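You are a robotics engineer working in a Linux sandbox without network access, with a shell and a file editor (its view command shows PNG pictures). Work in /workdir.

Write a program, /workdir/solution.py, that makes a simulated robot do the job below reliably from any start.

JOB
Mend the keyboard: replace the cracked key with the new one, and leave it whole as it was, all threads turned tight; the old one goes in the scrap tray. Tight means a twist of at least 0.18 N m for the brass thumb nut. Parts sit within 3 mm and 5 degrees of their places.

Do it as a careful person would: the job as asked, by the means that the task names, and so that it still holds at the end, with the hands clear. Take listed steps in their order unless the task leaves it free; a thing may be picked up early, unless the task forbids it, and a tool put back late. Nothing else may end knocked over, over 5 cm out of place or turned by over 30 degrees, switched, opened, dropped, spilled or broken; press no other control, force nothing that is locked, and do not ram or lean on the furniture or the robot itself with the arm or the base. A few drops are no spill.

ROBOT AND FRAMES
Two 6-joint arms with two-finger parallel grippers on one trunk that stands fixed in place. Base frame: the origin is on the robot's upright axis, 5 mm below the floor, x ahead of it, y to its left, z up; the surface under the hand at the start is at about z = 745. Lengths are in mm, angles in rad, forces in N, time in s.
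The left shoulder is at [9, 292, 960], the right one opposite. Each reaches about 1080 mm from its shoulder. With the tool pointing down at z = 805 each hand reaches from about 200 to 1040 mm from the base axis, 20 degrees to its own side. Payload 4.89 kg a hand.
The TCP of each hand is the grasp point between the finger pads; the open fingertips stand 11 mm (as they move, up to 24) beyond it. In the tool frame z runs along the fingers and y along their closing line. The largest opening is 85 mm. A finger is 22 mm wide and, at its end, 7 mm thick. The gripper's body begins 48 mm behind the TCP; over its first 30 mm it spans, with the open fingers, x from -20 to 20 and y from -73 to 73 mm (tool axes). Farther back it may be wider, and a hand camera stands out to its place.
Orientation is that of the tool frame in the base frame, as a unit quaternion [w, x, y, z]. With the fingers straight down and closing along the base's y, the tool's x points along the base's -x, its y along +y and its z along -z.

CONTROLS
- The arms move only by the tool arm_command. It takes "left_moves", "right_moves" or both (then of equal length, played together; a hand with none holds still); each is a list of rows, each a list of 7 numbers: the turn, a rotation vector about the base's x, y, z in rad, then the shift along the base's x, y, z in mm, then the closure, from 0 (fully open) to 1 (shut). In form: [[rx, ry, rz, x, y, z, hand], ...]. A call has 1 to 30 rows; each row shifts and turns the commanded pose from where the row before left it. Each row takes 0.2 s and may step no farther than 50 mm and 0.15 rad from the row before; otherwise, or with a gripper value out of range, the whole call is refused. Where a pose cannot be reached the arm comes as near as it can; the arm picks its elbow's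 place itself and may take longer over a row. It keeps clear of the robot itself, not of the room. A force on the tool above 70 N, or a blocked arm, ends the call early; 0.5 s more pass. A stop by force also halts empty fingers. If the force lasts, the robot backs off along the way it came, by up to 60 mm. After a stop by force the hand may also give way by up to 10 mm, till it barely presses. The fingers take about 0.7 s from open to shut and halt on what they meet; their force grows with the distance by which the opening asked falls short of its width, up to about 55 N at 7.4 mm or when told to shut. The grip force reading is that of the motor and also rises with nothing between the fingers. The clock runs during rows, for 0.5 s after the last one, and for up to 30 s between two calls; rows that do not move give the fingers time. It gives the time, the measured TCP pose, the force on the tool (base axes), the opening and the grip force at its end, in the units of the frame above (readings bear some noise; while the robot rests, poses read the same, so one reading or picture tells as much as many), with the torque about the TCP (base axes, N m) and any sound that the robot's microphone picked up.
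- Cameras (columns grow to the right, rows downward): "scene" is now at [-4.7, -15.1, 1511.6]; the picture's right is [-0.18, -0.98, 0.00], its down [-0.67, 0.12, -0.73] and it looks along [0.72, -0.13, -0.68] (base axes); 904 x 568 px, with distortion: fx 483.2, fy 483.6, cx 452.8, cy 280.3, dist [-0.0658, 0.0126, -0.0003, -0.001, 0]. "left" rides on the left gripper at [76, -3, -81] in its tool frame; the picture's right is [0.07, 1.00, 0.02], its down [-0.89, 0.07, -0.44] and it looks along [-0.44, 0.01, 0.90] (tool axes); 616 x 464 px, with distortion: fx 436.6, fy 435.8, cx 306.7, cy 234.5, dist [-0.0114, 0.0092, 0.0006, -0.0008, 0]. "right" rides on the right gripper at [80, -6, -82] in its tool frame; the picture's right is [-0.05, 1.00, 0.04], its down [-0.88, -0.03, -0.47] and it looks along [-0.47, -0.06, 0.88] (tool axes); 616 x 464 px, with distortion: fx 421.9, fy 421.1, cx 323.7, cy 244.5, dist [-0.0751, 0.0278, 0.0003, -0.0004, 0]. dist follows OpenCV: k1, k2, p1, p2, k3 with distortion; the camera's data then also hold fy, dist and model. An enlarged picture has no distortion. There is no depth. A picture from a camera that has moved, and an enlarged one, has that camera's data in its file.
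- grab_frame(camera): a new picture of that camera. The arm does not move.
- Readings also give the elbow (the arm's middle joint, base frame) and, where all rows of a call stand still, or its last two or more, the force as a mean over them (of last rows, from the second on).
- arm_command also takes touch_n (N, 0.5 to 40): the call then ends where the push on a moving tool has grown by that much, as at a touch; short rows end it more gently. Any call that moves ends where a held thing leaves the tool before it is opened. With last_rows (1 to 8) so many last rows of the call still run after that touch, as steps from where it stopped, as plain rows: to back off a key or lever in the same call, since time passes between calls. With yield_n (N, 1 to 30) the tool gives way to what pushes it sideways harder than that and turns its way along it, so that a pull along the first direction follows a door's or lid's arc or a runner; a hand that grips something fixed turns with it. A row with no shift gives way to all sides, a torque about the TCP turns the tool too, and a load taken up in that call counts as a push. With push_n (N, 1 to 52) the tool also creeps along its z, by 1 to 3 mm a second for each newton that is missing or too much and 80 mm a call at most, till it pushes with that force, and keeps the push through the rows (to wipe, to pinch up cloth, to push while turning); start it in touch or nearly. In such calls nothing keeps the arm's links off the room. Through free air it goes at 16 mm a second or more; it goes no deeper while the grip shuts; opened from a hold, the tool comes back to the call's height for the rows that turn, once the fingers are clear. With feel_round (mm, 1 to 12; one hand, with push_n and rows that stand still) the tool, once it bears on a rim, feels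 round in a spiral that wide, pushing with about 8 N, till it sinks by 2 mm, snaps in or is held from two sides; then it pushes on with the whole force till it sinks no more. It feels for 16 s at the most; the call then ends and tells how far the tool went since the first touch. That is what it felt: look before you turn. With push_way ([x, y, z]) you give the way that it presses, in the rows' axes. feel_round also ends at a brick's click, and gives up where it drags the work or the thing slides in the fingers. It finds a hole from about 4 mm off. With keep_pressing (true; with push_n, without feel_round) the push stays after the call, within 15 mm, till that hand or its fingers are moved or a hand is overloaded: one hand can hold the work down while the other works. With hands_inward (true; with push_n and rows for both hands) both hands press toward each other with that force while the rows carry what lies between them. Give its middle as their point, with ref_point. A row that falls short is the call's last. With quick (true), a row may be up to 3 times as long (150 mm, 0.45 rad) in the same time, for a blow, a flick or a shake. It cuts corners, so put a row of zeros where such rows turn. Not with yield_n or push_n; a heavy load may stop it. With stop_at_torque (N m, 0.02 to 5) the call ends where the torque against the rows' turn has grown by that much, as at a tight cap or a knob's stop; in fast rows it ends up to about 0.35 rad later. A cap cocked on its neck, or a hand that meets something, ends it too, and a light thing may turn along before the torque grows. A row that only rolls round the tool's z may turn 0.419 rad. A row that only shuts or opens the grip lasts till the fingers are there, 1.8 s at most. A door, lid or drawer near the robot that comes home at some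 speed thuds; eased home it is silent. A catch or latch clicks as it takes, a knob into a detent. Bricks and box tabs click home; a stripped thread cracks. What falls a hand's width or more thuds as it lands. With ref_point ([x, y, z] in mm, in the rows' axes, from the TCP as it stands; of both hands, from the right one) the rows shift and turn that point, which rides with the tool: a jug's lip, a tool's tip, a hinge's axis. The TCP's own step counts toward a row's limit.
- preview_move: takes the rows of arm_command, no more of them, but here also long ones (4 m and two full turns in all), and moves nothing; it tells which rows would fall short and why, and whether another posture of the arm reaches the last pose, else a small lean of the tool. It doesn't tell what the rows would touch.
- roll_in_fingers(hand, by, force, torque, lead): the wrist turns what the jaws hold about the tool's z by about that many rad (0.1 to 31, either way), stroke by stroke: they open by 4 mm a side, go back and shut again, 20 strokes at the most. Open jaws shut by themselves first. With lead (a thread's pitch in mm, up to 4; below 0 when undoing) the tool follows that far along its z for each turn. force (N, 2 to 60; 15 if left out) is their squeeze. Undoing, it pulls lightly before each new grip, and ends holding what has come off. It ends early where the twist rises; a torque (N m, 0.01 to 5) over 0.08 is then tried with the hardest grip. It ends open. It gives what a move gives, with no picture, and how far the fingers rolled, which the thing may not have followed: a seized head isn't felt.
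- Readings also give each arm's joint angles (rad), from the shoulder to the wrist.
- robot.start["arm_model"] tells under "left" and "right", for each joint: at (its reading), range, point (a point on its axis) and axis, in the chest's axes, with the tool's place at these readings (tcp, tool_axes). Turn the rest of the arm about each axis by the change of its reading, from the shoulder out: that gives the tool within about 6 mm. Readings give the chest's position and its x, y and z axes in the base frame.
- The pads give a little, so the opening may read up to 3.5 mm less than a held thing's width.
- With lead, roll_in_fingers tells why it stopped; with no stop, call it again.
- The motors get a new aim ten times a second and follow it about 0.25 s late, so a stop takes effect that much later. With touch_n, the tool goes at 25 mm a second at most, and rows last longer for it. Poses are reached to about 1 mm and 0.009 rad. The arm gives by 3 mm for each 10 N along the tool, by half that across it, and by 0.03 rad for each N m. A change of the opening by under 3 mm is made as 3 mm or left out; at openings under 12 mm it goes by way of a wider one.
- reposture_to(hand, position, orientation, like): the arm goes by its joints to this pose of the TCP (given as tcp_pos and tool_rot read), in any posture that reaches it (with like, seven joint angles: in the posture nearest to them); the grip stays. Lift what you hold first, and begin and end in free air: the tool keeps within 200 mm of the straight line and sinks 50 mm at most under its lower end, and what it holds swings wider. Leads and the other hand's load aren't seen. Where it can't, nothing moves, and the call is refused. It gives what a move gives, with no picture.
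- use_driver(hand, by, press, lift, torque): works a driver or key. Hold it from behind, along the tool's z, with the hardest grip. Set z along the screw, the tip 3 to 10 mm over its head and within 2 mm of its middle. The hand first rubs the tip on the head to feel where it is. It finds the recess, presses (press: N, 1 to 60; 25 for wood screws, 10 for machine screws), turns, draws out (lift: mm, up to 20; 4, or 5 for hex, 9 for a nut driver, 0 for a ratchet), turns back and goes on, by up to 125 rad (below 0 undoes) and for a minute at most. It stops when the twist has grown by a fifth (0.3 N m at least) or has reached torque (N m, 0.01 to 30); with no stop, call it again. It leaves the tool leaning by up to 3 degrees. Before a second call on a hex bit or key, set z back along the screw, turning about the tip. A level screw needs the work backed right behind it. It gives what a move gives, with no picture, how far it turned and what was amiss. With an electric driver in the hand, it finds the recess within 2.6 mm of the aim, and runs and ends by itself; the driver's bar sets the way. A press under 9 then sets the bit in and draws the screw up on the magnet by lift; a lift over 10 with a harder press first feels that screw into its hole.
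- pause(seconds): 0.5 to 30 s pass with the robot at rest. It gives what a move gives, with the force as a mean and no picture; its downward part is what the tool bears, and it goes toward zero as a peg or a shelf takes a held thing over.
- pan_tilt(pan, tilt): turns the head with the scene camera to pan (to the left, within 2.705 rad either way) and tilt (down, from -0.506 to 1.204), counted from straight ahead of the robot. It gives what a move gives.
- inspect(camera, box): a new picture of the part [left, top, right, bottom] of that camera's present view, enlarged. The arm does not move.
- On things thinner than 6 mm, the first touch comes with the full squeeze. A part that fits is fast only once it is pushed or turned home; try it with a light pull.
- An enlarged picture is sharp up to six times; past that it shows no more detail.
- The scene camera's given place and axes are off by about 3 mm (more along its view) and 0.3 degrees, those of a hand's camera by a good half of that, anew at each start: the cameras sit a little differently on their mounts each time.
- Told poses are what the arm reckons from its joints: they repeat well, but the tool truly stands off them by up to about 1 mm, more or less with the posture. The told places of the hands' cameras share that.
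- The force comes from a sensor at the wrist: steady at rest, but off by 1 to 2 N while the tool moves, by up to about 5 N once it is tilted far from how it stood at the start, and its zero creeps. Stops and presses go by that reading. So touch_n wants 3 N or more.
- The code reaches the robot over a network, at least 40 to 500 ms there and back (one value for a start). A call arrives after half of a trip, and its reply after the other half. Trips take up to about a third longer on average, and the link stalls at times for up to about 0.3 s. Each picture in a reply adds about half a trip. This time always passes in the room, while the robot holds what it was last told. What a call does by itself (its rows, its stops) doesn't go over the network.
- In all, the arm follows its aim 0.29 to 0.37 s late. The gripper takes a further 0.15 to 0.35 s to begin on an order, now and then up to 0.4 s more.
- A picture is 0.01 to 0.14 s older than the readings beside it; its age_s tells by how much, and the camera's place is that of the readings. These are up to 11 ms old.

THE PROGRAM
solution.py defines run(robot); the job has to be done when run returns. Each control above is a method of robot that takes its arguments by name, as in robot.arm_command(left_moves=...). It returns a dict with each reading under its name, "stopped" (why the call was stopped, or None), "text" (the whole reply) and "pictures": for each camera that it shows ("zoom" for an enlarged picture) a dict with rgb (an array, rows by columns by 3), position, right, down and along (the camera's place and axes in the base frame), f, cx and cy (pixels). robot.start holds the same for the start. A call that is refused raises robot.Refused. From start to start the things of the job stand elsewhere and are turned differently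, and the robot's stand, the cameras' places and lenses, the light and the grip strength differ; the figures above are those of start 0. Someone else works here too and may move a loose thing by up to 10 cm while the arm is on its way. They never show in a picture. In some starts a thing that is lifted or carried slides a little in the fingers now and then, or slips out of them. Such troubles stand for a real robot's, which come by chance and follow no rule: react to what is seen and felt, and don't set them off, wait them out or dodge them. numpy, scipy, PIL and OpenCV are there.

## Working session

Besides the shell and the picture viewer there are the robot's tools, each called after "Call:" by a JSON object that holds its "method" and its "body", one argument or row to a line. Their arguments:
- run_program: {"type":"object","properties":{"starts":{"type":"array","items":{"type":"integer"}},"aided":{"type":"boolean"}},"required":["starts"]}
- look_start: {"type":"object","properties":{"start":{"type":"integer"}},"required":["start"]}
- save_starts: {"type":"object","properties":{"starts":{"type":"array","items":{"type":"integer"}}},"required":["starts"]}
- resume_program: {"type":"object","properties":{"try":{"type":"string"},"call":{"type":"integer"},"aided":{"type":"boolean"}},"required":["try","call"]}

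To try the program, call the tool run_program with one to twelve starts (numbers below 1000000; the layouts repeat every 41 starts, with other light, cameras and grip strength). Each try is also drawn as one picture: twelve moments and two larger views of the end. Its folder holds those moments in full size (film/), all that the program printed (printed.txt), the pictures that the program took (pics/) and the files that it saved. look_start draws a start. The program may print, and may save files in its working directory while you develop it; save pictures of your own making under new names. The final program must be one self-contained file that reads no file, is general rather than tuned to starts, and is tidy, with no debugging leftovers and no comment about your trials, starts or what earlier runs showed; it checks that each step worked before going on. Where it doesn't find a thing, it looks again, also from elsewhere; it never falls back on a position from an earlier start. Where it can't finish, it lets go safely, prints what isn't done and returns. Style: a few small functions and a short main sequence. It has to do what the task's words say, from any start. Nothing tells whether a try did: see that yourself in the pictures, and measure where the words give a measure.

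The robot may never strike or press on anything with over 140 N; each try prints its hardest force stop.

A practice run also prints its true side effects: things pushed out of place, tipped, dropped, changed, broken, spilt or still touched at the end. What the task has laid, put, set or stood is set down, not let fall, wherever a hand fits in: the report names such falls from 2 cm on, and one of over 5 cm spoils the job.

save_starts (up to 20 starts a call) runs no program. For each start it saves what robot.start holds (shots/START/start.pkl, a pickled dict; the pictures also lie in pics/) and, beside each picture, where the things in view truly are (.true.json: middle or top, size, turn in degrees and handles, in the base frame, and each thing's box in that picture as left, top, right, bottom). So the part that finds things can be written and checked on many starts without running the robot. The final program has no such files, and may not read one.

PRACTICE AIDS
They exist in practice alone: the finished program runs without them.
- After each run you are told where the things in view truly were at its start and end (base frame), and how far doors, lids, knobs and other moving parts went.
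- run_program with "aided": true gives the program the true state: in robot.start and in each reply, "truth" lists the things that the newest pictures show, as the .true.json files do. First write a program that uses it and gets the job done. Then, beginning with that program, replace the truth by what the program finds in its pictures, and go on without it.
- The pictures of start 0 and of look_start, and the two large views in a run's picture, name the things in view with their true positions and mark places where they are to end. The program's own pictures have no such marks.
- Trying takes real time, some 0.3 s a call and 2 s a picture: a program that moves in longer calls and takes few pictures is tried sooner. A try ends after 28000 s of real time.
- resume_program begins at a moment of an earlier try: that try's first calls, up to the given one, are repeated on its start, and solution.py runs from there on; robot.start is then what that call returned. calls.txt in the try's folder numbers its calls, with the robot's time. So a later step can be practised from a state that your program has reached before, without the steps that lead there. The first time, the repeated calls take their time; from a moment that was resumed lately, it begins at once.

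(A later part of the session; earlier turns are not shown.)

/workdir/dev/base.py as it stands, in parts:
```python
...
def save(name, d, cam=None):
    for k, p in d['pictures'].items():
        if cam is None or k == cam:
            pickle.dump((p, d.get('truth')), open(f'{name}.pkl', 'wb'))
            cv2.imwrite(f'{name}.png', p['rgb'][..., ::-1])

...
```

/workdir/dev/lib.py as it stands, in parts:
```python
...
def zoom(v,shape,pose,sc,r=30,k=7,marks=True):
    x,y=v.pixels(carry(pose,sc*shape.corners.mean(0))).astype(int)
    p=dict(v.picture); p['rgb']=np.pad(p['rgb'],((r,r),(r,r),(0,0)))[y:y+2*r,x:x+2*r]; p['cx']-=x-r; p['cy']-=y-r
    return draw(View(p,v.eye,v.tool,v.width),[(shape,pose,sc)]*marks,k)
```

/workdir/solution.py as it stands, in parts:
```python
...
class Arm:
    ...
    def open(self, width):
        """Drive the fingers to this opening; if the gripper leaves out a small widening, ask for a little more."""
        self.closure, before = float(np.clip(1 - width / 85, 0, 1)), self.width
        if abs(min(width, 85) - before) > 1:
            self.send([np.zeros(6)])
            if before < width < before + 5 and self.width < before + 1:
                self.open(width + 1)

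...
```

View /tmp/ends068.png

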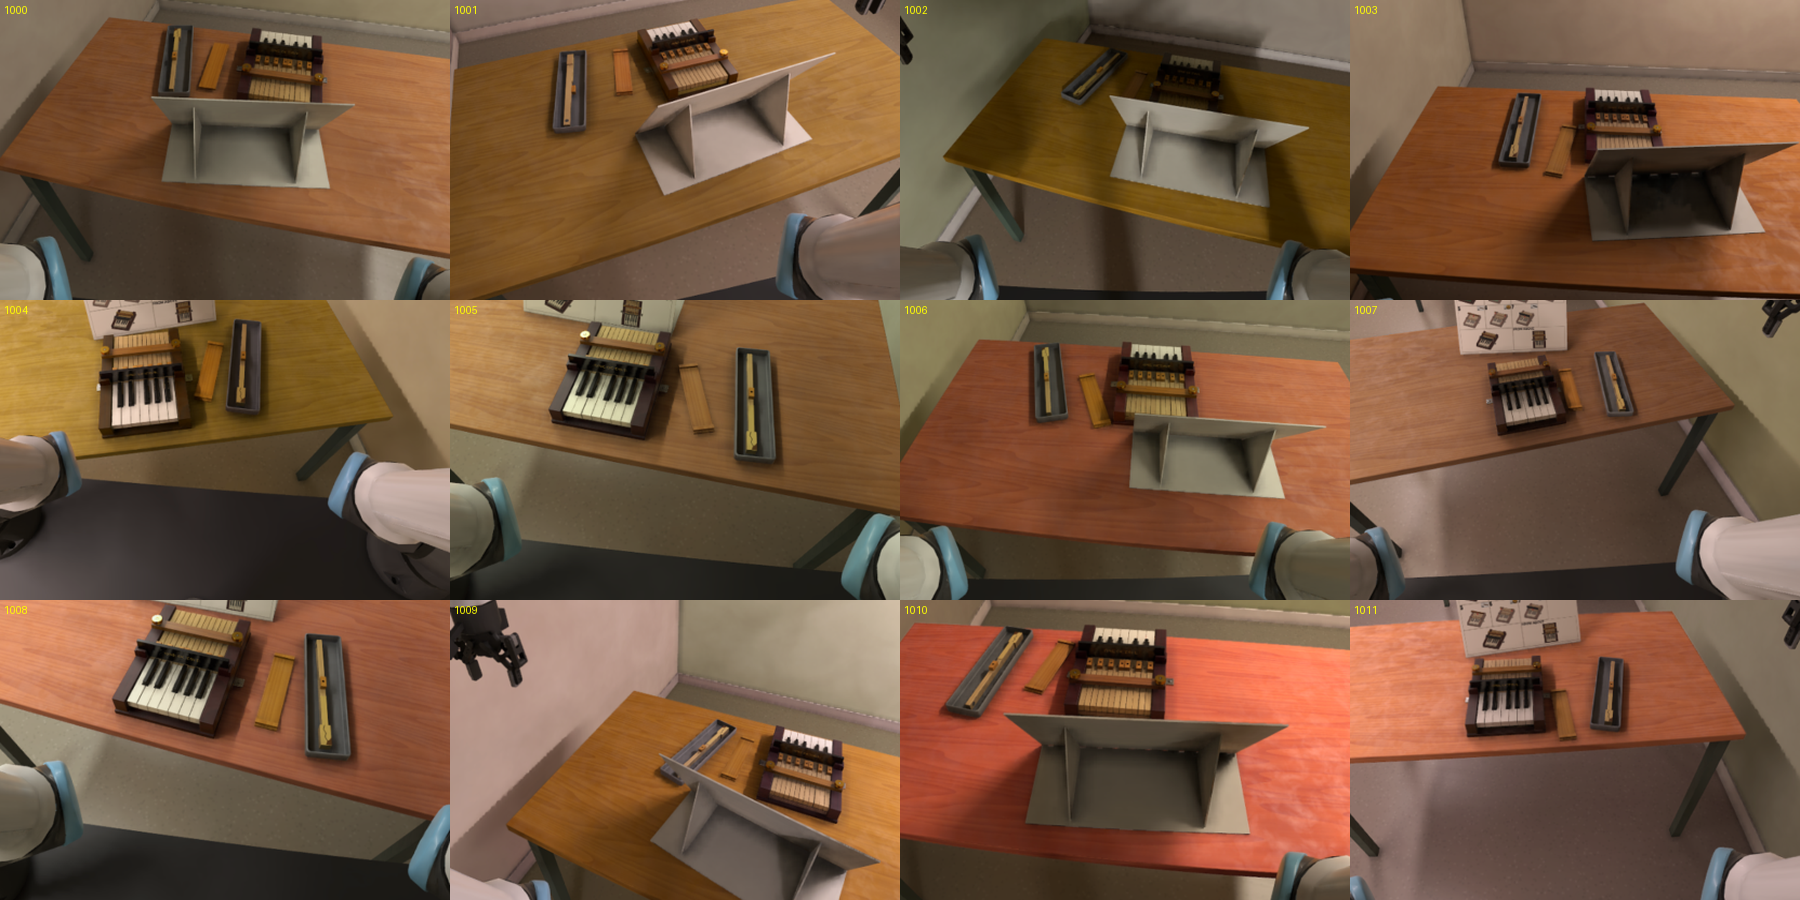

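Call:
{"method": "run_program", "body": {
  "starts": [980,981,983,984,985,986,987,988,989,990,991,992]
}}

```text
start 980: the program ran to its end; ended at 1643 s after 350 calls; force stops 0; side effects: none; picture: runs/069_start980/film.png
truly, at the start (base frame, mm): c piano key middle [938.0, -251.0, 790.0], turned 88.0 degrees; c sharp piano key middle [913.0, -241.0, 790.0], turned 88.0 degrees; new key middle [984.0, -9.0, 767.0], turned 75.0 degrees; d sharp piano key middle [913.0, -212.0, 790.0], turned 88.0 degrees; e piano key middle [940.0, -204.0, 790.0], turned 88.0 degrees; f piano key middle [941.0, -180.0, 790.0], turned 88.0 degrees; f sharp piano key middle [915.0, -170.0, 790.0], turned 88.0 degrees; g piano key middle [941.0, -156.0, 790.0], turned 88.0 degrees; g sharp piano key middle [916.0, -143.0, 790.0], turned 88.0 degrees; a piano key middle [942.0, -132.0, 790.0], turned 88.0 degrees; a sharp piano key middle [917.0, -116.0, 790.0], turned 88.0 degrees; b piano key middle [943.0, -109.0, 790.0], turned 88.0 degrees; key stop rail middle [864.0, -177.0, 805.0], turned 88.0 degrees; name board middle [959.0, -180.0, 821.0], turned 88.0 degrees; brass thumb nut middle [861.0, -278.0, 818.0], turned 88.0 degrees; brass thumb nut middle [868.0, -76.0, 818.0], turned 88.0 degrees
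truly, at the end (base frame, mm): c piano key middle [938.0, -252.0, 790.0], turned 88.0 degrees; c sharp piano key middle [913.0, -241.0, 790.0], turned 88.0 degrees; new key middle [939.0, -227.0, 790.0], turned 88.0 degrees; d sharp piano key middle [913.0, -212.0, 790.0], turned 88.0 degrees; e piano key middle [940.0, -204.0, 790.0], turned 88.0 degrees; f piano key middle [941.0, -180.0, 790.0], turned 88.0 degrees; f sharp piano key middle [915.0, -170.0, 790.0], turned 88.0 degrees; g piano key middle [941.0, -156.0, 790.0], turned 88.0 degrees; g sharp piano key middle [916.0, -143.0, 790.0], turned 88.0 degrees; a piano key middle [942.0, -132.0, 790.0], turned 88.0 degrees; a sharp piano key middle [917.0, -116.0, 790.0], turned 88.0 degrees; b piano key middle [943.0, -109.0, 790.0], turned 88.0 degrees; key stop rail middle [864.0, -178.0, 805.0], turned 88.0 degrees; name board middle [959.0, -180.0, 821.0], turned 88.0 degrees; brass thumb nut middle [861.0, -278.0, 818.0], turned 61.0 degrees; brass thumb nut middle [868.0, -76.0, 818.0], turned 45.0 degrees
The thumb nut bore a twist of 0.39 N m.
The thumb nut bore a twist of 0.41 N m.
The keyboard is mended.

start 981: the program ran to its end; ended at 1530 s after 361 calls; force stops 0; side effects: none; picture: runs/069_start981/film.png
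truly, at the start (base frame, mm): c piano key middle [900.0, -226.0, 784.0], turned 103.0 degrees; c sharp piano key middle [875.0, -223.0, 785.0], turned 103.0 degrees; new key middle [882.0, 79.0, 768.0], turned 103.0 degrees; d sharp piano key middle [869.0, -198.0, 785.0], turned 103.0 degrees; e piano key middle [890.0, -184.0, 784.0], turned 103.0 degrees; f piano key middle [885.0, -163.0, 784.0], turned 103.0 degrees; f sharp piano key middle [860.0, -161.0, 785.0], turned 103.0 degrees; g piano key middle [880.0, -141.0, 784.0], turned 103.0 degrees; g sharp piano key middle [855.0, -136.0, 785.0], turned 103.0 degrees; a piano key middle [875.0, -120.0, 784.0], turned 103.0 degrees; a sharp piano key middle [849.0, -112.0, 785.0], turned 103.0 degrees; b piano key middle [870.0, -99.0, 784.0], turned 103.0 degrees; key stop rail middle [817.0, -179.0, 798.0], turned 103.0 degrees; name board middle [902.0, -159.0, 813.0], turned 103.0 degrees; brass thumb nut middle [839.0, -269.0, 810.0], turned 103.0 degrees; brass thumb nut middle [796.0, -89.0, 810.0], turned 103.0 degrees
truly, at the end (base frame, mm): c piano key middle [900.0, -225.0, 784.0], turned 103.0 degrees; c sharp piano key middle [875.0, -223.0, 785.0], turned 103.0 degrees; new key middle [896.0, -204.0, 784.0], turned 104.0 degrees; d sharp piano key middle [869.0, -198.0, 785.0], turned 104.0 degrees; e piano key middle [891.0, -184.0, 784.0], turned 104.0 degrees; f piano key middle [885.0, -162.0, 784.0], turned 104.0 degrees; f sharp piano key middle [860.0, -161.0, 785.0], turned 103.0 degrees; g piano key middle [880.0, -141.0, 784.0], turned 103.0 degrees; g sharp piano key middle [855.0, -136.0, 785.0], turned 103.0 degrees; a piano key middle [875.0, -120.0, 784.0], turned 103.0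 degrees; a sharp piano key middle [849.0, -112.0, 785.0], turned 103.0 degrees; b piano key middle [870.0, -99.0, 784.0], turned 103.0 degrees; key stop rail middle [817.0, -178.0, 798.0], turned 103.0 degrees; name board middle [902.0, -157.0, 813.0], turned 103.0 degrees; brass thumb nut middle [839.0, -269.0, 810.0], turned -26.0 degrees; brass thumb nut middle [796.0, -89.0, 810.0], turned -39.0 degrees
The thumb nut bore a twist of 0.39 N m.
The thumb nut bore a twist of 0.42 N m.
The keyboard is mended.

start 983: the program ran to its end; ended at 1661 s after 344 calls; force stops 0; side effects: none; picture: runs/069_start983/film.png
truly, at the start (base frame, mm): c piano key middle [811.0, -36.0, 788.0], turned 100.0 degrees; c sharp piano key middle [782.0, -31.0, 789.0], turned 100.0 degrees; new key middle [759.0, 238.0, 763.0], turned 82.0 degrees; d sharp piano key middle [777.0, -1.0, 789.0], turned 100.0 degrees; e piano key middle [802.0, 14.0, 788.0], turned 100.0 degrees; f piano key middle [798.0, 39.0, 788.0], turned 100.0 degrees; f sharp piano key middle [769.0, 43.0, 789.0], turned 100.0 degrees; g piano key middle [793.0, 64.0, 788.0], turned 100.0 degrees; g sharp piano key middle [763.0, 71.0, 789.0], turned 100.0 degrees; a piano key middle [788.0, 88.0, 788.0], turned 100.0 degrees; a sharp piano key middle [758.0, 99.0, 789.0], turned 100.0 degrees; b piano key middle [784.0, 113.0, 788.0], turned 100.0 degrees; key stop rail middle [717.0, 24.0, 804.0], turned 100.0 degrees; name board middle [817.0, 42.0, 822.0], turned 100.0 degrees; brass thumb nut middle [737.0, -82.0, 818.0], turned 100.0 degrees; brass thumb nut middle [698.0, 130.0, 818.0], turned 100.0 degrees
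truly, at the end (base frame, mm): c piano key middle [811.0, -36.0, 788.0], turned 100.0 degrees; c sharp piano key middle [782.0, -31.0, 789.0], turned 100.0 degrees; new key middle [807.0, -11.0, 788.0], turned 100.0 degrees; d sharp piano key middle [777.0, -1.0, 789.0], turned 100.0 degrees; e piano key middle [802.0, 14.0, 788.0], turned 100.0 degrees; f piano key middle [798.0, 39.0, 788.0], turned 100.0 degrees; f sharp piano key middle [769.0, 43.0, 789.0], turned 100.0 degrees; g piano key middle [793.0, 64.0, 788.0], turned 100.0 degrees; g sharp piano key middle [763.0, 71.0, 789.0], turned 100.0 degrees; a piano key middle [788.0, 88.0, 788.0], turned 100.0 degrees; a sharp piano key middle [758.0, 99.0, 789.0], turned 100.0 degrees; b piano key middle [784.0, 113.0, 788.0], turned 100.0 degrees; key stop rail middle [718.0, 24.0, 804.0], turned 100.0 degrees; name board middle [817.0, 42.0, 822.0], turned 100.0 degrees; brass thumb nut middle [737.0, -82.0, 818.0], turned -148.0 degrees; brass thumb nut middle [698.0, 130.0, 818.0], turned -129.0 degrees
Mishap: the thumb nut slipped out of the fingers.
The thumb nut bore a twist of 0.39 N m.
The thumb nut bore a twist of 0.40 N m.
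The keyboard is mended.

start 984: the program ran to its end; ended at 1537 s after 303 calls; force stops 0; side effects: none; picture: runs/069_start984/film.png
truly, at the start (base frame, mm): c piano key middle [821.0, -355.0, 792.0], turned 81.0 degrees; c sharp piano key middle [796.0, -341.0, 792.0], turned 81.0 degrees; new key middle [811.0, -120.0, 760.0], turned 84.0 degrees; d sharp piano key middle [801.0, -312.0, 792.0], turned 81.0 degrees; e piano key middle [828.0, -307.0, 792.0], turned 81.0 degrees; f piano key middle [832.0, -283.0, 792.0], turned 81.0 degrees; f sharp piano key middle [807.0, -270.0, 792.0], turned 81.0 degrees; g piano key middle [836.0, -259.0, 792.0], turned 81.0 degrees; g sharp piano key middle [811.0, -242.0, 792.0], turned 81.0 degrees; a piano key middle [840.0, -234.0, 792.0], turned 81.0 degrees; a sharp piano key middle [816.0, -215.0, 792.0], turned 81.0 degrees; b piano key middle [843.0, -210.0, 792.0], turned 81.0 degrees; key stop rail middle [754.0, -271.0, 807.0], turned 81.0 degrees; name board middle [851.0, -286.0, 824.0], turned 81.0 degrees; brass thumb nut middle [739.0, -373.0, 821.0], turned 81.0 degrees; brass thumb nut middle [770.0, -168.0, 821.0], turned 81.0 degrees
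truly, at the end (base frame, mm): c piano key middle [821.0, -355.0, 792.0], turned 81.0 degrees; c sharp piano key middle [796.0, -341.0, 792.0], turned 82.0 degrees; new key middle [824.0, -331.0, 792.0], turned 82.0 degrees; d sharp piano key middle [801.0, -312.0, 792.0], turned 81.0 degrees; e piano key middle [829.0, -307.0, 792.0], turned 81.0 degrees; f piano key middle [832.0, -283.0, 792.0], turned 81.0 degrees; f sharp piano key middle [807.0, -270.0, 792.0], turned 81.0 degrees; g piano key middle [836.0, -259.0, 792.0], turned 81.0 degrees; g sharp piano key middle [811.0, -242.0, 792.0], turned 81.0 degrees; a piano key middle [840.0, -234.0, 792.0], turned 81.0 degrees; a sharp piano key middle [816.0, -215.0, 792.0], turned 81.0 degrees; b piano key middle [843.0, -210.0, 792.0], turned 81.0 degrees; key stop rail middle [755.0, -271.0, 807.0], turned 81.0 degrees; name board middle [851.0, -285.0, 824.0], turned 81.0 degrees; brass thumb nut middle [739.0, -373.0, 821.0], turned 79.0 degrees; brass thumb nut middle [770.0, -168.0, 821.0], turned 67.0 degrees
Mishap: the new key slipped out of the fingers.
The thumb nut bore a twist of 0.39 N m.
The thumb nut bore a twist of 0.39 N m.
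The keyboard is mended.

start 985: the program ran to its end; ended at 1453 s after 332 calls; force stops 0; side effects: none; picture: runs/069_start985/film.png
truly, at the start (base frame, mm): c piano key middle [857.0, -274.0, 790.0], turned 102.0 degrees; c sharp piano key middle [831.0, -270.0, 790.0], turned 102.0 degrees; new key middle [891.0, -24.0, 771.0], turned -89.0 degrees; d sharp piano key middle [825.0, -243.0, 790.0], turned 102.0 degrees; e piano key middle [848.0, -229.0, 790.0], turned 102.0 degrees; f piano key middle [843.0, -207.0, 790.0], turned 102.0 degrees; f sharp piano key middle [817.0, -204.0, 790.0], turned 102.0 degrees; g piano key middle [838.0, -185.0, 790.0], turned 102.0 degrees; g sharp piano key middle [811.0, -179.0, 790.0], turned 102.0 degrees; a piano key middle [834.0, -162.0, 790.0], turned 102.0 degrees; a sharp piano key middle [806.0, -153.0, 790.0], turned 102.0 degrees; b piano key middle [829.0, -140.0, 790.0], turned 102.0 degrees; key stop rail middle [771.0, -222.0, 804.0], turned 102.0 degrees; name board middle [860.0, -203.0, 820.0], turned 102.0 degrees; brass thumb nut middle [791.0, -317.0, 817.0], turned 102.0 degrees; brass thumb nut middle [751.0, -127.0, 817.0], turned 102.0 degrees
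truly, at the end (base frame, mm): c piano key middle [857.0, -274.0, 790.0], turned 102.0 degrees; c sharp piano key middle [831.0, -270.0, 790.0], turned 102.0 degrees; new key middle [853.0, -251.0, 790.0], turned 102.0 degrees; d sharp piano key middle [825.0, -243.0, 790.0], turned 102.0 degrees; e piano key middle [847.0, -229.0, 790.0], turned 102.0 degrees; f piano key middle [843.0, -207.0, 790.0], turned 102.0 degrees; f sharp piano key middle [817.0, -204.0, 790.0], turned 102.0 degrees; g piano key middle [838.0, -185.0, 790.0], turned 102.0 degrees; g sharp piano key middle [811.0, -179.0, 790.0], turned 102.0 degrees; a piano key middle [834.0, -162.0, 790.0], turned 102.0 degrees; a sharp piano key middle [806.0, -153.0, 790.0], turned 102.0 degrees; b piano key middle [829.0, -140.0, 790.0], turned 102.0 degrees; key stop rail middle [772.0, -221.0, 804.0], turned 102.0 degrees; name board middle [860.0, -202.0, 820.0], turned 102.0 degrees; brass thumb nut middle [791.0, -317.0, 817.0], turned 13.0 degrees; brass thumb nut middle [751.0, -127.0, 817.0], turned 116.0 degrees
Mishap: the thumb nut slipped out of the fingers.
The thumb nut bore a twist of 0.39 N m.
The thumb nut bore a twist of 0.38 N m.
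The keyboard is mended.

start 986: the program ran to its end; ended at 1596 s after 356 calls; force stops 0; side effects: none; picture: runs/069_start986/film.png
truly, at the start (base frame, mm): c piano key middle [488.0, 159.0, 792.0], turned -79.0 degrees; c sharp piano key middle [517.0, 154.0, 792.0], turned -79.0 degrees; new key middle [540.0, -94.0, 759.0], turned 103.0 degrees; d sharp piano key middle [522.0, 124.0, 792.0], turned -79.0 degrees; e piano key middle [497.0, 109.0, 792.0], turned -79.0 degrees; f piano key middle [502.0, 85.0, 792.0], turned -79.0 degrees; f sharp piano key middle [530.0, 81.0, 792.0], turned -79.0 degrees; g piano key middle [506.0, 60.0, 792.0], turned -79.0 degrees; g sharp piano key middle [536.0, 52.0, 792.0], turned -79.0 degrees; a piano key middle [511.0, 35.0, 792.0], turned -79.0 degrees; a sharp piano key middle [541.0, 24.0, 792.0], turned -79.0 degrees; b piano key middle [515.0, 10.0, 792.0], turned -79.0 degrees; key stop rail middle [581.0, 99.0, 808.0], turned -79.0 degrees; name board middle [482.0, 81.0, 825.0], turned -79.0 degrees; brass thumb nut middle [562.0, 205.0, 822.0], turned -79.0 degrees; brass thumb nut middle [601.0, -6.0, 822.0], turned -79.0 degrees
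truly, at the end (base frame, mm): c piano key middle [488.0, 159.0, 792.0], turned -79.0 degrees; c sharp piano key middle [517.0, 154.0, 792.0], turned -79.0 degrees; new key middle [492.0, 134.0, 792.0], turned -79.0 degrees; d sharp piano key middle [522.0, 124.0, 792.0], turned -79.0 degrees; e piano key middle [497.0, 109.0, 792.0], turned -79.0 degrees; f piano key middle [502.0, 85.0, 792.0], turned -79.0 degrees; f sharp piano key middle [530.0, 81.0, 792.0], turned -79.0 degrees; g piano key middle [506.0, 60.0, 792.0], turned -79.0 degrees; g sharp piano key middle [536.0, 52.0, 792.0], turned -79.0 degrees; a piano key middle [511.0, 35.0, 792.0], turned -79.0 degrees; a sharp piano key middle [541.0, 24.0, 792.0], turned -79.0 degrees; b piano key middle [515.0, 10.0, 792.0], turned -79.0 degrees; key stop rail middle [581.0, 99.0, 808.0], turned -79.0 degrees; name board middle [482.0, 80.0, 825.0], turned -80.0 degrees; brass thumb nut middle [562.0, 205.0, 822.0], turned 11.0 degrees; brass thumb nut middle [601.0, -6.0, 822.0], turned -154.0 degrees
Mishap: the fingers missed the new key.
The thumb nut bore a twist of 0.37 N m.
The thumb nut bore a twist of 0.39 N m.
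The keyboard is mended.

start 987: the program ran to its end; ended at 1459 s after 278 calls; force stops 0; side effects: none; picture: runs/069_start987/film.png
truly, at the start (base frame, mm): c piano key middle [795.0, -196.0, 790.0], turned 96.0 degrees; c sharp piano key middle [766.0, -189.0, 790.0], turned 96.0 degrees; new key middle [720.0, 69.0, 766.0], turned 109.0 degrees; d sharp piano key middle [763.0, -159.0, 790.0], turned 96.0 degrees; e piano key middle [789.0, -146.0, 790.0], turned 96.0 degrees; f piano key middle [787.0, -120.0, 790.0], turned 96.0 degrees; f sharp piano key middle [758.0, -115.0, 790.0], turned 96.0 degrees; g piano key middle [784.0, -95.0, 790.0], turned 96.0 degrees; g sharp piano key middle [755.0, -86.0, 790.0], turned 96.0 degrees; a piano key middle [781.0, -70.0, 790.0], turned 96.0 degrees; a sharp piano key middle [751.0, -57.0, 790.0], turned 96.0 degrees; b piano key middle [778.0, -45.0, 790.0], turned 96.0 degrees; key stop rail middle [705.0, -130.0, 806.0], turned 96.0 degrees; name board middle [806.0, -118.0, 824.0], turned 96.0 degrees; brass thumb nut middle [718.0, -237.0, 820.0], turned 96.0 degrees; brass thumb nut middle [693.0, -22.0, 820.0], turned 96.0 degrees
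truly, at the end (base frame, mm): c piano key middle [795.0, -196.0, 790.0], turned 96.0 degrees; c sharp piano key middle [767.0, -189.0, 790.0], turned 96.0 degrees; new key middle [793.0, -171.0, 790.0], turned 97.0 degrees; d sharp piano key middle [764.0, -159.0, 790.0], turned 96.0 degrees; e piano key middle [789.0, -146.0, 790.0], turned 96.0 degrees; f piano key middle [787.0, -120.0, 790.0], turned 96.0 degrees; f sharp piano key middle [758.0, -115.0, 790.0], turned 96.0 degrees; g piano key middle [784.0, -95.0, 790.0], turned 96.0 degrees; g sharp piano key middle [755.0, -86.0, 790.0], turned 96.0 degrees; a piano key middle [781.0, -70.0, 790.0], turned 96.0 degrees; a sharp piano key middle [751.0, -57.0, 790.0], turned 96.0 degrees; b piano key middle [778.0, -45.0, 790.0], turned 96.0 degrees; key stop rail middle [706.0, -129.0, 806.0], turned 97.0 degrees; name board middle [806.0, -118.0, 824.0], turned 96.0 degrees; brass thumb nut middle [718.0, -237.0, 820.0], turned 27.0 degrees; brass thumb nut middle [693.0, -22.0, 820.0], turned -152.0 degrees
The thumb nut bore a twist of 0.38 N m.
The thumb nut bore a twist of 0.39 N m.
The keyboard is mended.

start 988: the program ran to its end; ended at 1382 s after 367 calls; force stops 0; side effects: none; picture: runs/069_start988/film.png
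truly, at the start (base frame, mm): c piano key middle [860.0, -209.0, 783.0], turned 102.0 degrees; c sharp piano key middle [833.0, -205.0, 784.0], turned 102.0 degrees; new key middle [850.0, 80.0, 765.0], turned 90.0 degrees; d sharp piano key middle [827.0, -177.0, 784.0], turned 102.0 degrees; e piano key middle [851.0, -163.0, 783.0], turned 102.0 degrees; f piano key middle [846.0, -140.0, 783.0], turned 102.0 degrees; f sharp piano key middle [819.0, -137.0, 784.0], turned 102.0 degrees; g piano key middle [841.0, -117.0, 783.0], turned 102.0 degrees; g sharp piano key middle [813.0, -110.0, 784.0], turned 102.0 degrees; a piano key middle [836.0, -93.0, 783.0], turned 102.0 degrees; a sharp piano key middle [808.0, -84.0, 784.0], turned 102.0 degrees; b piano key middle [831.0, -70.0, 783.0], turned 102.0 degrees; key stop rail middle [771.0, -155.0, 799.0], turned 102.0 degrees; name board middle [864.0, -136.0, 815.0], turned 102.0 degrees; brass thumb nut middle [792.0, -254.0, 812.0], turned 102.0 degrees; brass thumb nut middle [751.0, -57.0, 812.0], turned 102.0 degrees
truly, at the end (base frame, mm): c piano key middle [860.0, -209.0, 783.0], turned 102.0 degrees; c sharp piano key middle [833.0, -205.0, 784.0], turned 101.0 degrees; new key middle [856.0, -186.0, 783.0], turned 102.0 degrees; d sharp piano key middle [827.0, -177.0, 784.0], turned 102.0 degrees; e piano key middle [851.0, -163.0, 783.0], turned 101.0 degrees; f piano key middle [846.0, -140.0, 783.0], turned 102.0 degrees; f sharp piano key middle [819.0, -137.0, 784.0], turned 102.0 degrees; g piano key middle [841.0, -117.0, 783.0], turned 102.0 degrees; g sharp piano key middle [813.0, -110.0, 784.0], turned 102.0 degrees; a piano key middle [836.0, -93.0, 783.0], turned 102.0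 degrees; a sharp piano key middle [808.0, -84.0, 784.0], turned 102.0 degrees; b piano key middle [831.0, -70.0, 783.0], turned 102.0 degrees; key stop rail middle [772.0, -155.0, 799.0], turned 102.0 degrees; name board middle [864.0, -136.0, 815.0], turned 102.0 degrees; brass thumb nut middle [792.0, -254.0, 812.0], turned 34.0 degrees; brass thumb nut middle [751.0, -57.0, 812.0], turned 20.0 degrees
The thumb nut bore a twist of 0.34 N m.
The thumb nut bore a twist of 0.37 N m.
The keyboard is mended.

start 989: the program ran to its end; ended at 1383 s after 317 calls; force stops 0; side effects: none; picture: runs/069_start989/film.png
truly, at the start (base frame, mm): c piano key middle [562.0, 151.0, 784.0], turned -77.0 degrees; c sharp piano key middle [590.0, 148.0, 785.0], turned -77.0 degrees; new key middle [607.0, -84.0, 753.0], turned -84.0 degrees; d sharp piano key middle [596.0, 120.0, 785.0], turned -77.0 degrees; e piano key middle [572.0, 104.0, 784.0], turned -77.0 degrees; f piano key middle [578.0, 81.0, 784.0], turned -77.0 degrees; f sharp piano key middle [605.0, 78.0, 785.0], turned -77.0 degrees; g piano key middle [583.0, 58.0, 784.0], turned -77.0 degrees; g sharp piano key middle [611.0, 52.0, 785.0], turned -77.0 degrees; a piano key middle [588.0, 34.0, 784.0], turned -77.0 degrees; a sharp piano key middle [617.0, 25.0, 785.0], turned -77.0 degrees; b piano key middle [593.0, 11.0, 784.0], turned -77.0 degrees; key stop rail middle [653.0, 98.0, 799.0], turned -77.0 degrees; name board middle [559.0, 77.0, 816.0], turned -77.0 degrees; brass thumb nut middle [631.0, 198.0, 813.0], turned -77.0 degrees; brass thumb nut middle [676.0, -2.0, 813.0], turned -77.0 degrees
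truly, at the end (base frame, mm): c piano key middle [562.0, 151.0, 784.0], turned -77.0 degrees; c sharp piano key middle [590.0, 148.0, 785.0], turned -77.0 degrees; new key middle [567.0, 127.0, 784.0], turned -77.0 degrees; d sharp piano key middle [596.0, 119.0, 785.0], turned -77.0 degrees; e piano key middle [572.0, 104.0, 784.0], turned -77.0 degrees; f piano key middle [578.0, 81.0, 784.0], turned -77.0 degrees; f sharp piano key middle [605.0, 78.0, 785.0], turned -77.0 degrees; g piano key middle [583.0, 58.0, 784.0], turned -77.0 degrees; g sharp piano key middle [611.0, 52.0, 785.0], turned -77.0 degrees; a piano key middle [588.0, 34.0, 784.0], turned -77.0 degrees; a sharp piano key middle [617.0, 25.0, 785.0], turned -77.0 degrees; b piano key middle [593.0, 11.0, 784.0], turned -77.0 degrees; key stop rail middle [653.0, 97.0, 799.0], turned -77.0 degrees; name board middle [559.0, 78.0, 816.0], turned -77.0 degrees; brass thumb nut middle [631.0, 198.0, 813.0], turned 44.0 degrees; brass thumb nut middle [676.0, -2.0, 813.0], turned -140.0 degrees
The thumb nut bore a twist of 0.43 N m.
The thumb nut bore a twist of 0.40 N m.
The keyboard is mended.

start 990: the program ran to its end; ended at 1264 s after 338 calls; force stops 0; side effects: none; picture: runs/069_start990/film.png
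truly, at the start (base frame, mm): c piano key middle [656.0, 99.0, 781.0], turned -92.0 degrees; c sharp piano key middle [680.0, 90.0, 781.0], turned -92.0 degrees; new key middle [602.0, -125.0, 753.0], turned -91.0 degrees; d sharp piano key middle [679.0, 63.0, 781.0], turned -92.0 degrees; e piano key middle [655.0, 55.0, 781.0], turned -92.0 degrees; f piano key middle [654.0, 33.0, 781.0], turned -92.0 degrees; f sharp piano key middle [678.0, 25.0, 781.0], turned -92.0 degrees; g piano key middle [653.0, 11.0, 781.0], turned -92.0 degrees; g sharp piano key middle [677.0, 0.0, 781.0], turned -92.0 degrees; a piano key middle [653.0, -11.0, 781.0], turned -92.0 degrees; a sharp piano key middle [676.0, -25.0, 781.0], turned -92.0 degrees; b piano key middle [652.0, -33.0, 781.0], turned -92.0 degrees; key stop rail middle [725.0, 31.0, 795.0], turned -92.0 degrees; name board middle [637.0, 34.0, 810.0], turned -92.0 degrees; brass thumb nut middle [728.0, 125.0, 807.0], turned -92.0 degrees; brass thumb nut middle [722.0, -62.0, 807.0], turned -92.0 degrees
truly, at the end (base frame, mm): c piano key middle [656.0, 99.0, 781.0], turned -92.0 degrees; c sharp piano key middle [680.0, 90.0, 781.0], turned -91.0 degrees; new key middle [655.0, 78.0, 781.0], turned -91.0 degrees; d sharp piano key middle [679.0, 63.0, 781.0], turned -92.0 degrees; e piano key middle [655.0, 55.0, 781.0], turned -92.0 degrees; f piano key middle [654.0, 33.0, 781.0], turned -92.0 degrees; f sharp piano key middle [678.0, 25.0, 781.0], turned -92.0 degrees; g piano key middle [653.0, 11.0, 781.0], turned -92.0 degrees; g sharp piano key middle [677.0, 0.0, 781.0], turned -92.0 degrees; a piano key middle [653.0, -11.0, 781.0], turned -92.0 degrees; a sharp piano key middle [676.0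, -25.0, 781.0], turned -92.0 degrees; b piano key middle [652.0, -33.0, 781.0], turned -92.0 degrees; key stop rail middle [724.0, 31.0, 795.0], turned -92.0 degrees; name board middle [637.0, 34.0, 810.0], turned -92.0 degrees; brass thumb nut middle [728.0, 125.0, 807.0], turned -87.0 degrees; brass thumb nut middle [722.0, -62.0, 807.0], turned -97.0 degrees
The thumb nut bore a twist of 0.36 N m.
The thumb nut bore a twist of 0.38 N m.
The keyboard is mended.

start 991: the program ran to its end; ended at 1350 s after 318 calls; force stops 0; side effects: none; picture: runs/069_start991/film.png
truly, at the start (base frame, mm): c piano key middle [739.0, -126.0, 779.0], turned -125.0 degrees; c sharp piano key middle [754.0, -148.0, 780.0], turned -125.0 degrees; new key middle [651.0, -374.0, 759.0], turned -136.0 degrees; d sharp piano key middle [738.0, -170.0, 780.0], turned -125.0 degrees; e piano key middle [713.0, -163.0, 779.0], turned -125.0 degrees; f piano key middle [700.0, -182.0, 779.0], turned -125.0 degrees; f sharp piano key middle [716.0, -203.0, 780.0], turned -125.0 degrees; g piano key middle [688.0, -200.0, 779.0], turned -125.0 degrees; g sharp piano key middle [702.0, -224.0, 780.0], turned -125.0 degrees; a piano key middle [675.0, -219.0, 779.0], turned -125.0 degrees; a sharp piano key middle [687.0, -245.0, 780.0], turned -125.0 degrees; b piano key middle [662.0, -238.0, 779.0], turned -125.0 degrees; key stop rail middle [760.0, -223.0, 794.0], turned -125.0 degrees; name board middle [686.0, -172.0, 810.0], turned -125.0 degrees; brass thumb nut middle [814.0, -144.0, 806.0], turned -125.0 degrees; brass thumb nut middle [706.0, -302.0, 806.0], turned -125.0 degrees
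truly, at the end (base frame, mm): c piano key middle [739.0, -126.0, 779.0], turned -125.0 degrees; c sharp piano key middle [754.0, -148.0, 780.0], turned -125.0 degrees; new key middle [726.0, -145.0, 779.0], turned -125.0 degrees; d sharp piano key middle [738.0, -170.0, 780.0], turned -125.0 degrees; e piano key middle [713.0, -164.0, 779.0], turned -124.0 degrees; f piano key middle [700.0, -182.0, 779.0], turned -125.0 degrees; f sharp piano key middle [716.0, -203.0, 780.0], turned -125.0 degrees; g piano key middle [688.0, -200.0, 779.0], turned -125.0 degrees; g sharp piano key middle [702.0, -224.0, 780.0], turned -125.0 degrees; a piano key middle [675.0, -219.0, 779.0], turned -125.0 degrees; a sharp piano key middle [687.0, -245.0, 780.0], turned -125.0 degrees; b piano key middle [662.0, -238.0, 779.0], turned -125.0 degrees; key stop rail middle [760.0, -222.0, 794.0], turned -125.0 degrees; name board middle [686.0, -171.0, 810.0], turned -125.0 degrees; brass thumb nut middle [814.0, -144.0, 806.0], turned 139.0 degrees; brass thumb nut middle [706.0, -302.0, 806.0], turned 140.0 degrees
Mishap: the new key slipped out of the fingers.
The thumb nut bore a twist of 0.39 N m.
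The thumb nut bore a twist of 0.42 N m.
The keyboard is mended.

start 992: the program ran to its end; ended at 1473 s after 330 calls; force stops 0; side effects: none; picture: runs/069_start992/film.png
truly, at the start (base frame, mm): c piano key middle [635.0, 215.0, 791.0], turned -102.0 degrees; c sharp piano key middle [657.0, 202.0, 792.0], turned -102.0 degrees; new key middle [690.0, -31.0, 774.0], turned 69.0 degrees; d sharp piano key middle [651.0, 175.0, 792.0], turned -102.0 degrees; e piano key middle [625.0, 172.0, 791.0], turned -102.0 degrees; f piano key middle [621.0, 150.0, 791.0], turned -102.0 degrees; f sharp piano key middle [643.0, 137.0, 792.0], turned -102.0 degrees; g piano key middle [616.0, 128.0, 791.0], turned -102.0 degrees; g sharp piano key middle [638.0, 112.0, 792.0], turned -102.0 degrees; a piano key middle [612.0, 106.0, 791.0], turned -102.0 degrees; a sharp piano key middle [633.0, 87.0, 792.0], turned -102.0 degrees; b piano key middle [607.0, 84.0, 791.0], turned -102.0 degrees; key stop rail middle [691.0, 135.0, 806.0], turned -102.0 degrees; name board middle [604.0, 153.0, 821.0], turned -102.0 degrees; brass thumb nut middle [711.0, 228.0, 818.0], turned -102.0 degrees; brass thumb nut middle [672.0, 41.0, 818.0], turned -102.0 degrees
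truly, at the end (base frame, mm): c piano key middle [635.0, 215.0, 791.0], turned -102.0 degrees; c sharp piano key middle [657.0, 202.0, 792.0], turned -102.0 degrees; new key middle [630.0, 193.0, 791.0], turned -102.0 degrees; d sharp piano key middle [651.0, 175.0, 792.0], turned -102.0 degrees; e piano key middle [625.0, 171.0, 791.0], turned -102.0 degrees; f piano key middle [621.0, 150.0, 791.0], turned -102.0 degrees; f sharp piano key middle [643.0, 137.0, 792.0], turned -102.0 degrees; g piano key middle [616.0, 128.0, 791.0], turned -102.0 degrees; g sharp piano key middle [638.0, 112.0, 792.0], turned -102.0 degrees; a piano key middle [612.0, 106.0, 791.0], turned -102.0 degrees; a sharp piano key middle [633.0, 87.0, 792.0], turned -102.0 degrees; b piano key middle [607.0, 84.0, 791.0], turned -102.0 degrees; key stop rail middle [691.0, 134.0, 806.0], turned -102.0 degrees; name board middle [603.0, 152.0, 821.0], turned -102.0 degrees; brass thumb nut middle [711.0, 228.0, 818.0], turned 120.0 degrees; brass thumb nut middle [672.0, 41.0, 818.0], turned 113.0 degrees
The thumb nut bore a twist of 0.39 N m.
The thumb nut bore a twist of 0.38 N m.
The keyboard is mended.
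```

```bash
cd /workdir && md5sum solution.py runs/068_start1000/solution.py runs/069_start992/solution.py; grep -nE '#dev|spy|truth|pickle| keep\(|^\s*log\(' solution.py; cat runs/06[89]_start*/printed.txt | grep -v twist | sort | uniq -c; cat runs/06[89]_start*/printed.txt | grep twist | sort | sed -n '1p;$p'; python3 - <<'E'
from PIL import Image, ImageDraw
import glob
runs=sorted(glob.glob('runs/069_start*'))
W=Image.new('RGB',(4*400,3*266+500))
for i,r in enumerate(runs):
    im=Image.open(sorted(glob.glob(r+'/film/*.png'))[-1]).convert('RGB'); w,h=im.size
    im=im.crop((int(.2*w),int(.3*h),int(.85*w),h)).resize((400,266),Image.LANCZOS); ImageDraw.Draw(im).text((4,4),r[-3:],fill='yellow')
    W.paste(im,((i%4)*400,(i//4)*266))
for i,s in enumerate((983,985)):
    im=Image.open(sorted(glob.glob(f'runs/069_start{s}/pics/*zoom.png'))[-1]).convert('RGB').resize((800,500)); ImageDraw.Draw(im).text((4,4),str(s),fill='yellow')
    W.paste(im,(i*800,3*266))
W.save('/tmp/ends069.png')
E
```

```text
0bc0bad83dd7edb358b73c21f5e28e0d  solution.py
0bc0bad83dd7edb358b73c21f5e28e0d  runs/068_start1000/solution.py
0bc0bad83dd7edb358b73c21f5e28e0d  runs/069_start992/solution.py
      1 Mishap: the cracked key slipped out of the fingers.
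      1 Mishap: the fingers missed the new key.
      1 Mishap: the fingers missed the stop rail.
      2 Mishap: the new key slipped out of the fingers.
      1 Mishap: the stop rail slipped out of the fingers.
      2 Mishap: the thumb nut slipped out of the fingers.
     24 The keyboard is mended.
The thumb nut bore a twist of 0.27 N m.
The thumb nut bore a twist of 0.43 N m.
```

View /tmp/ends069.png

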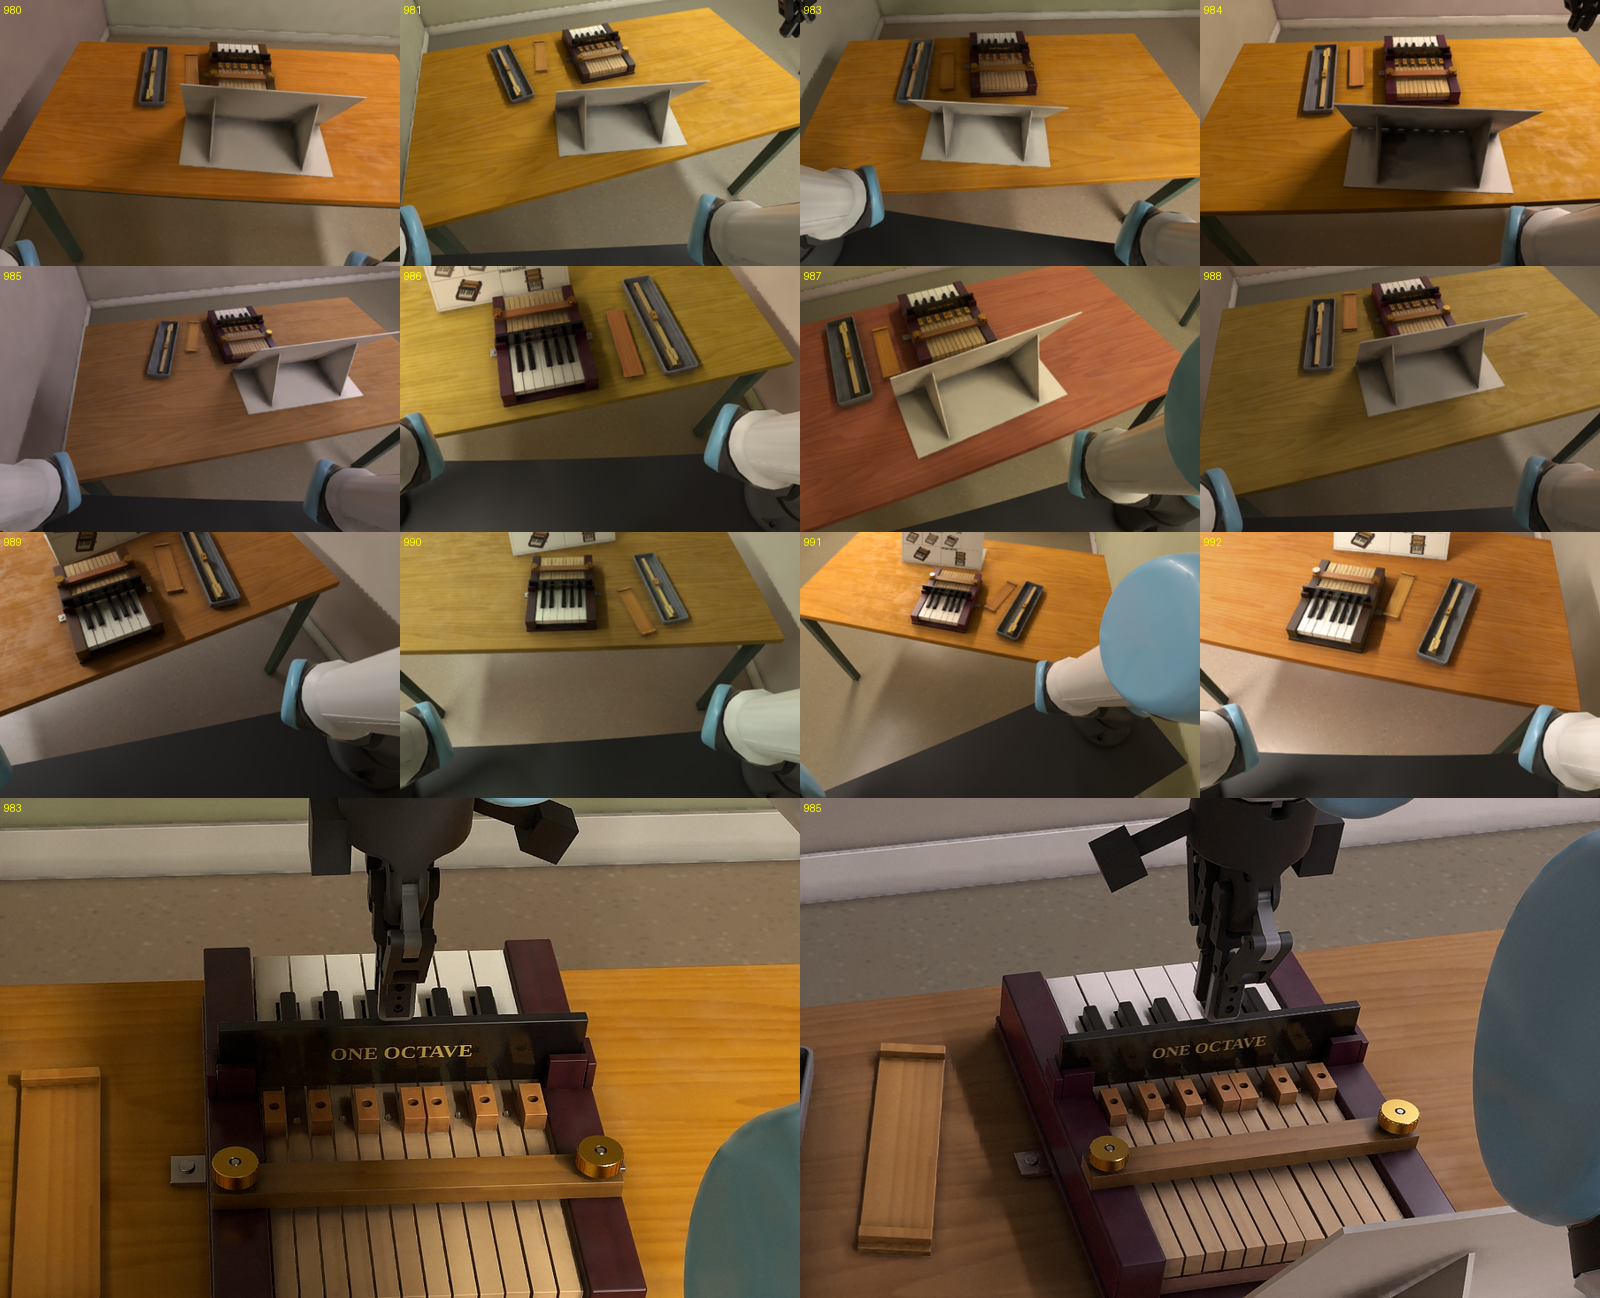

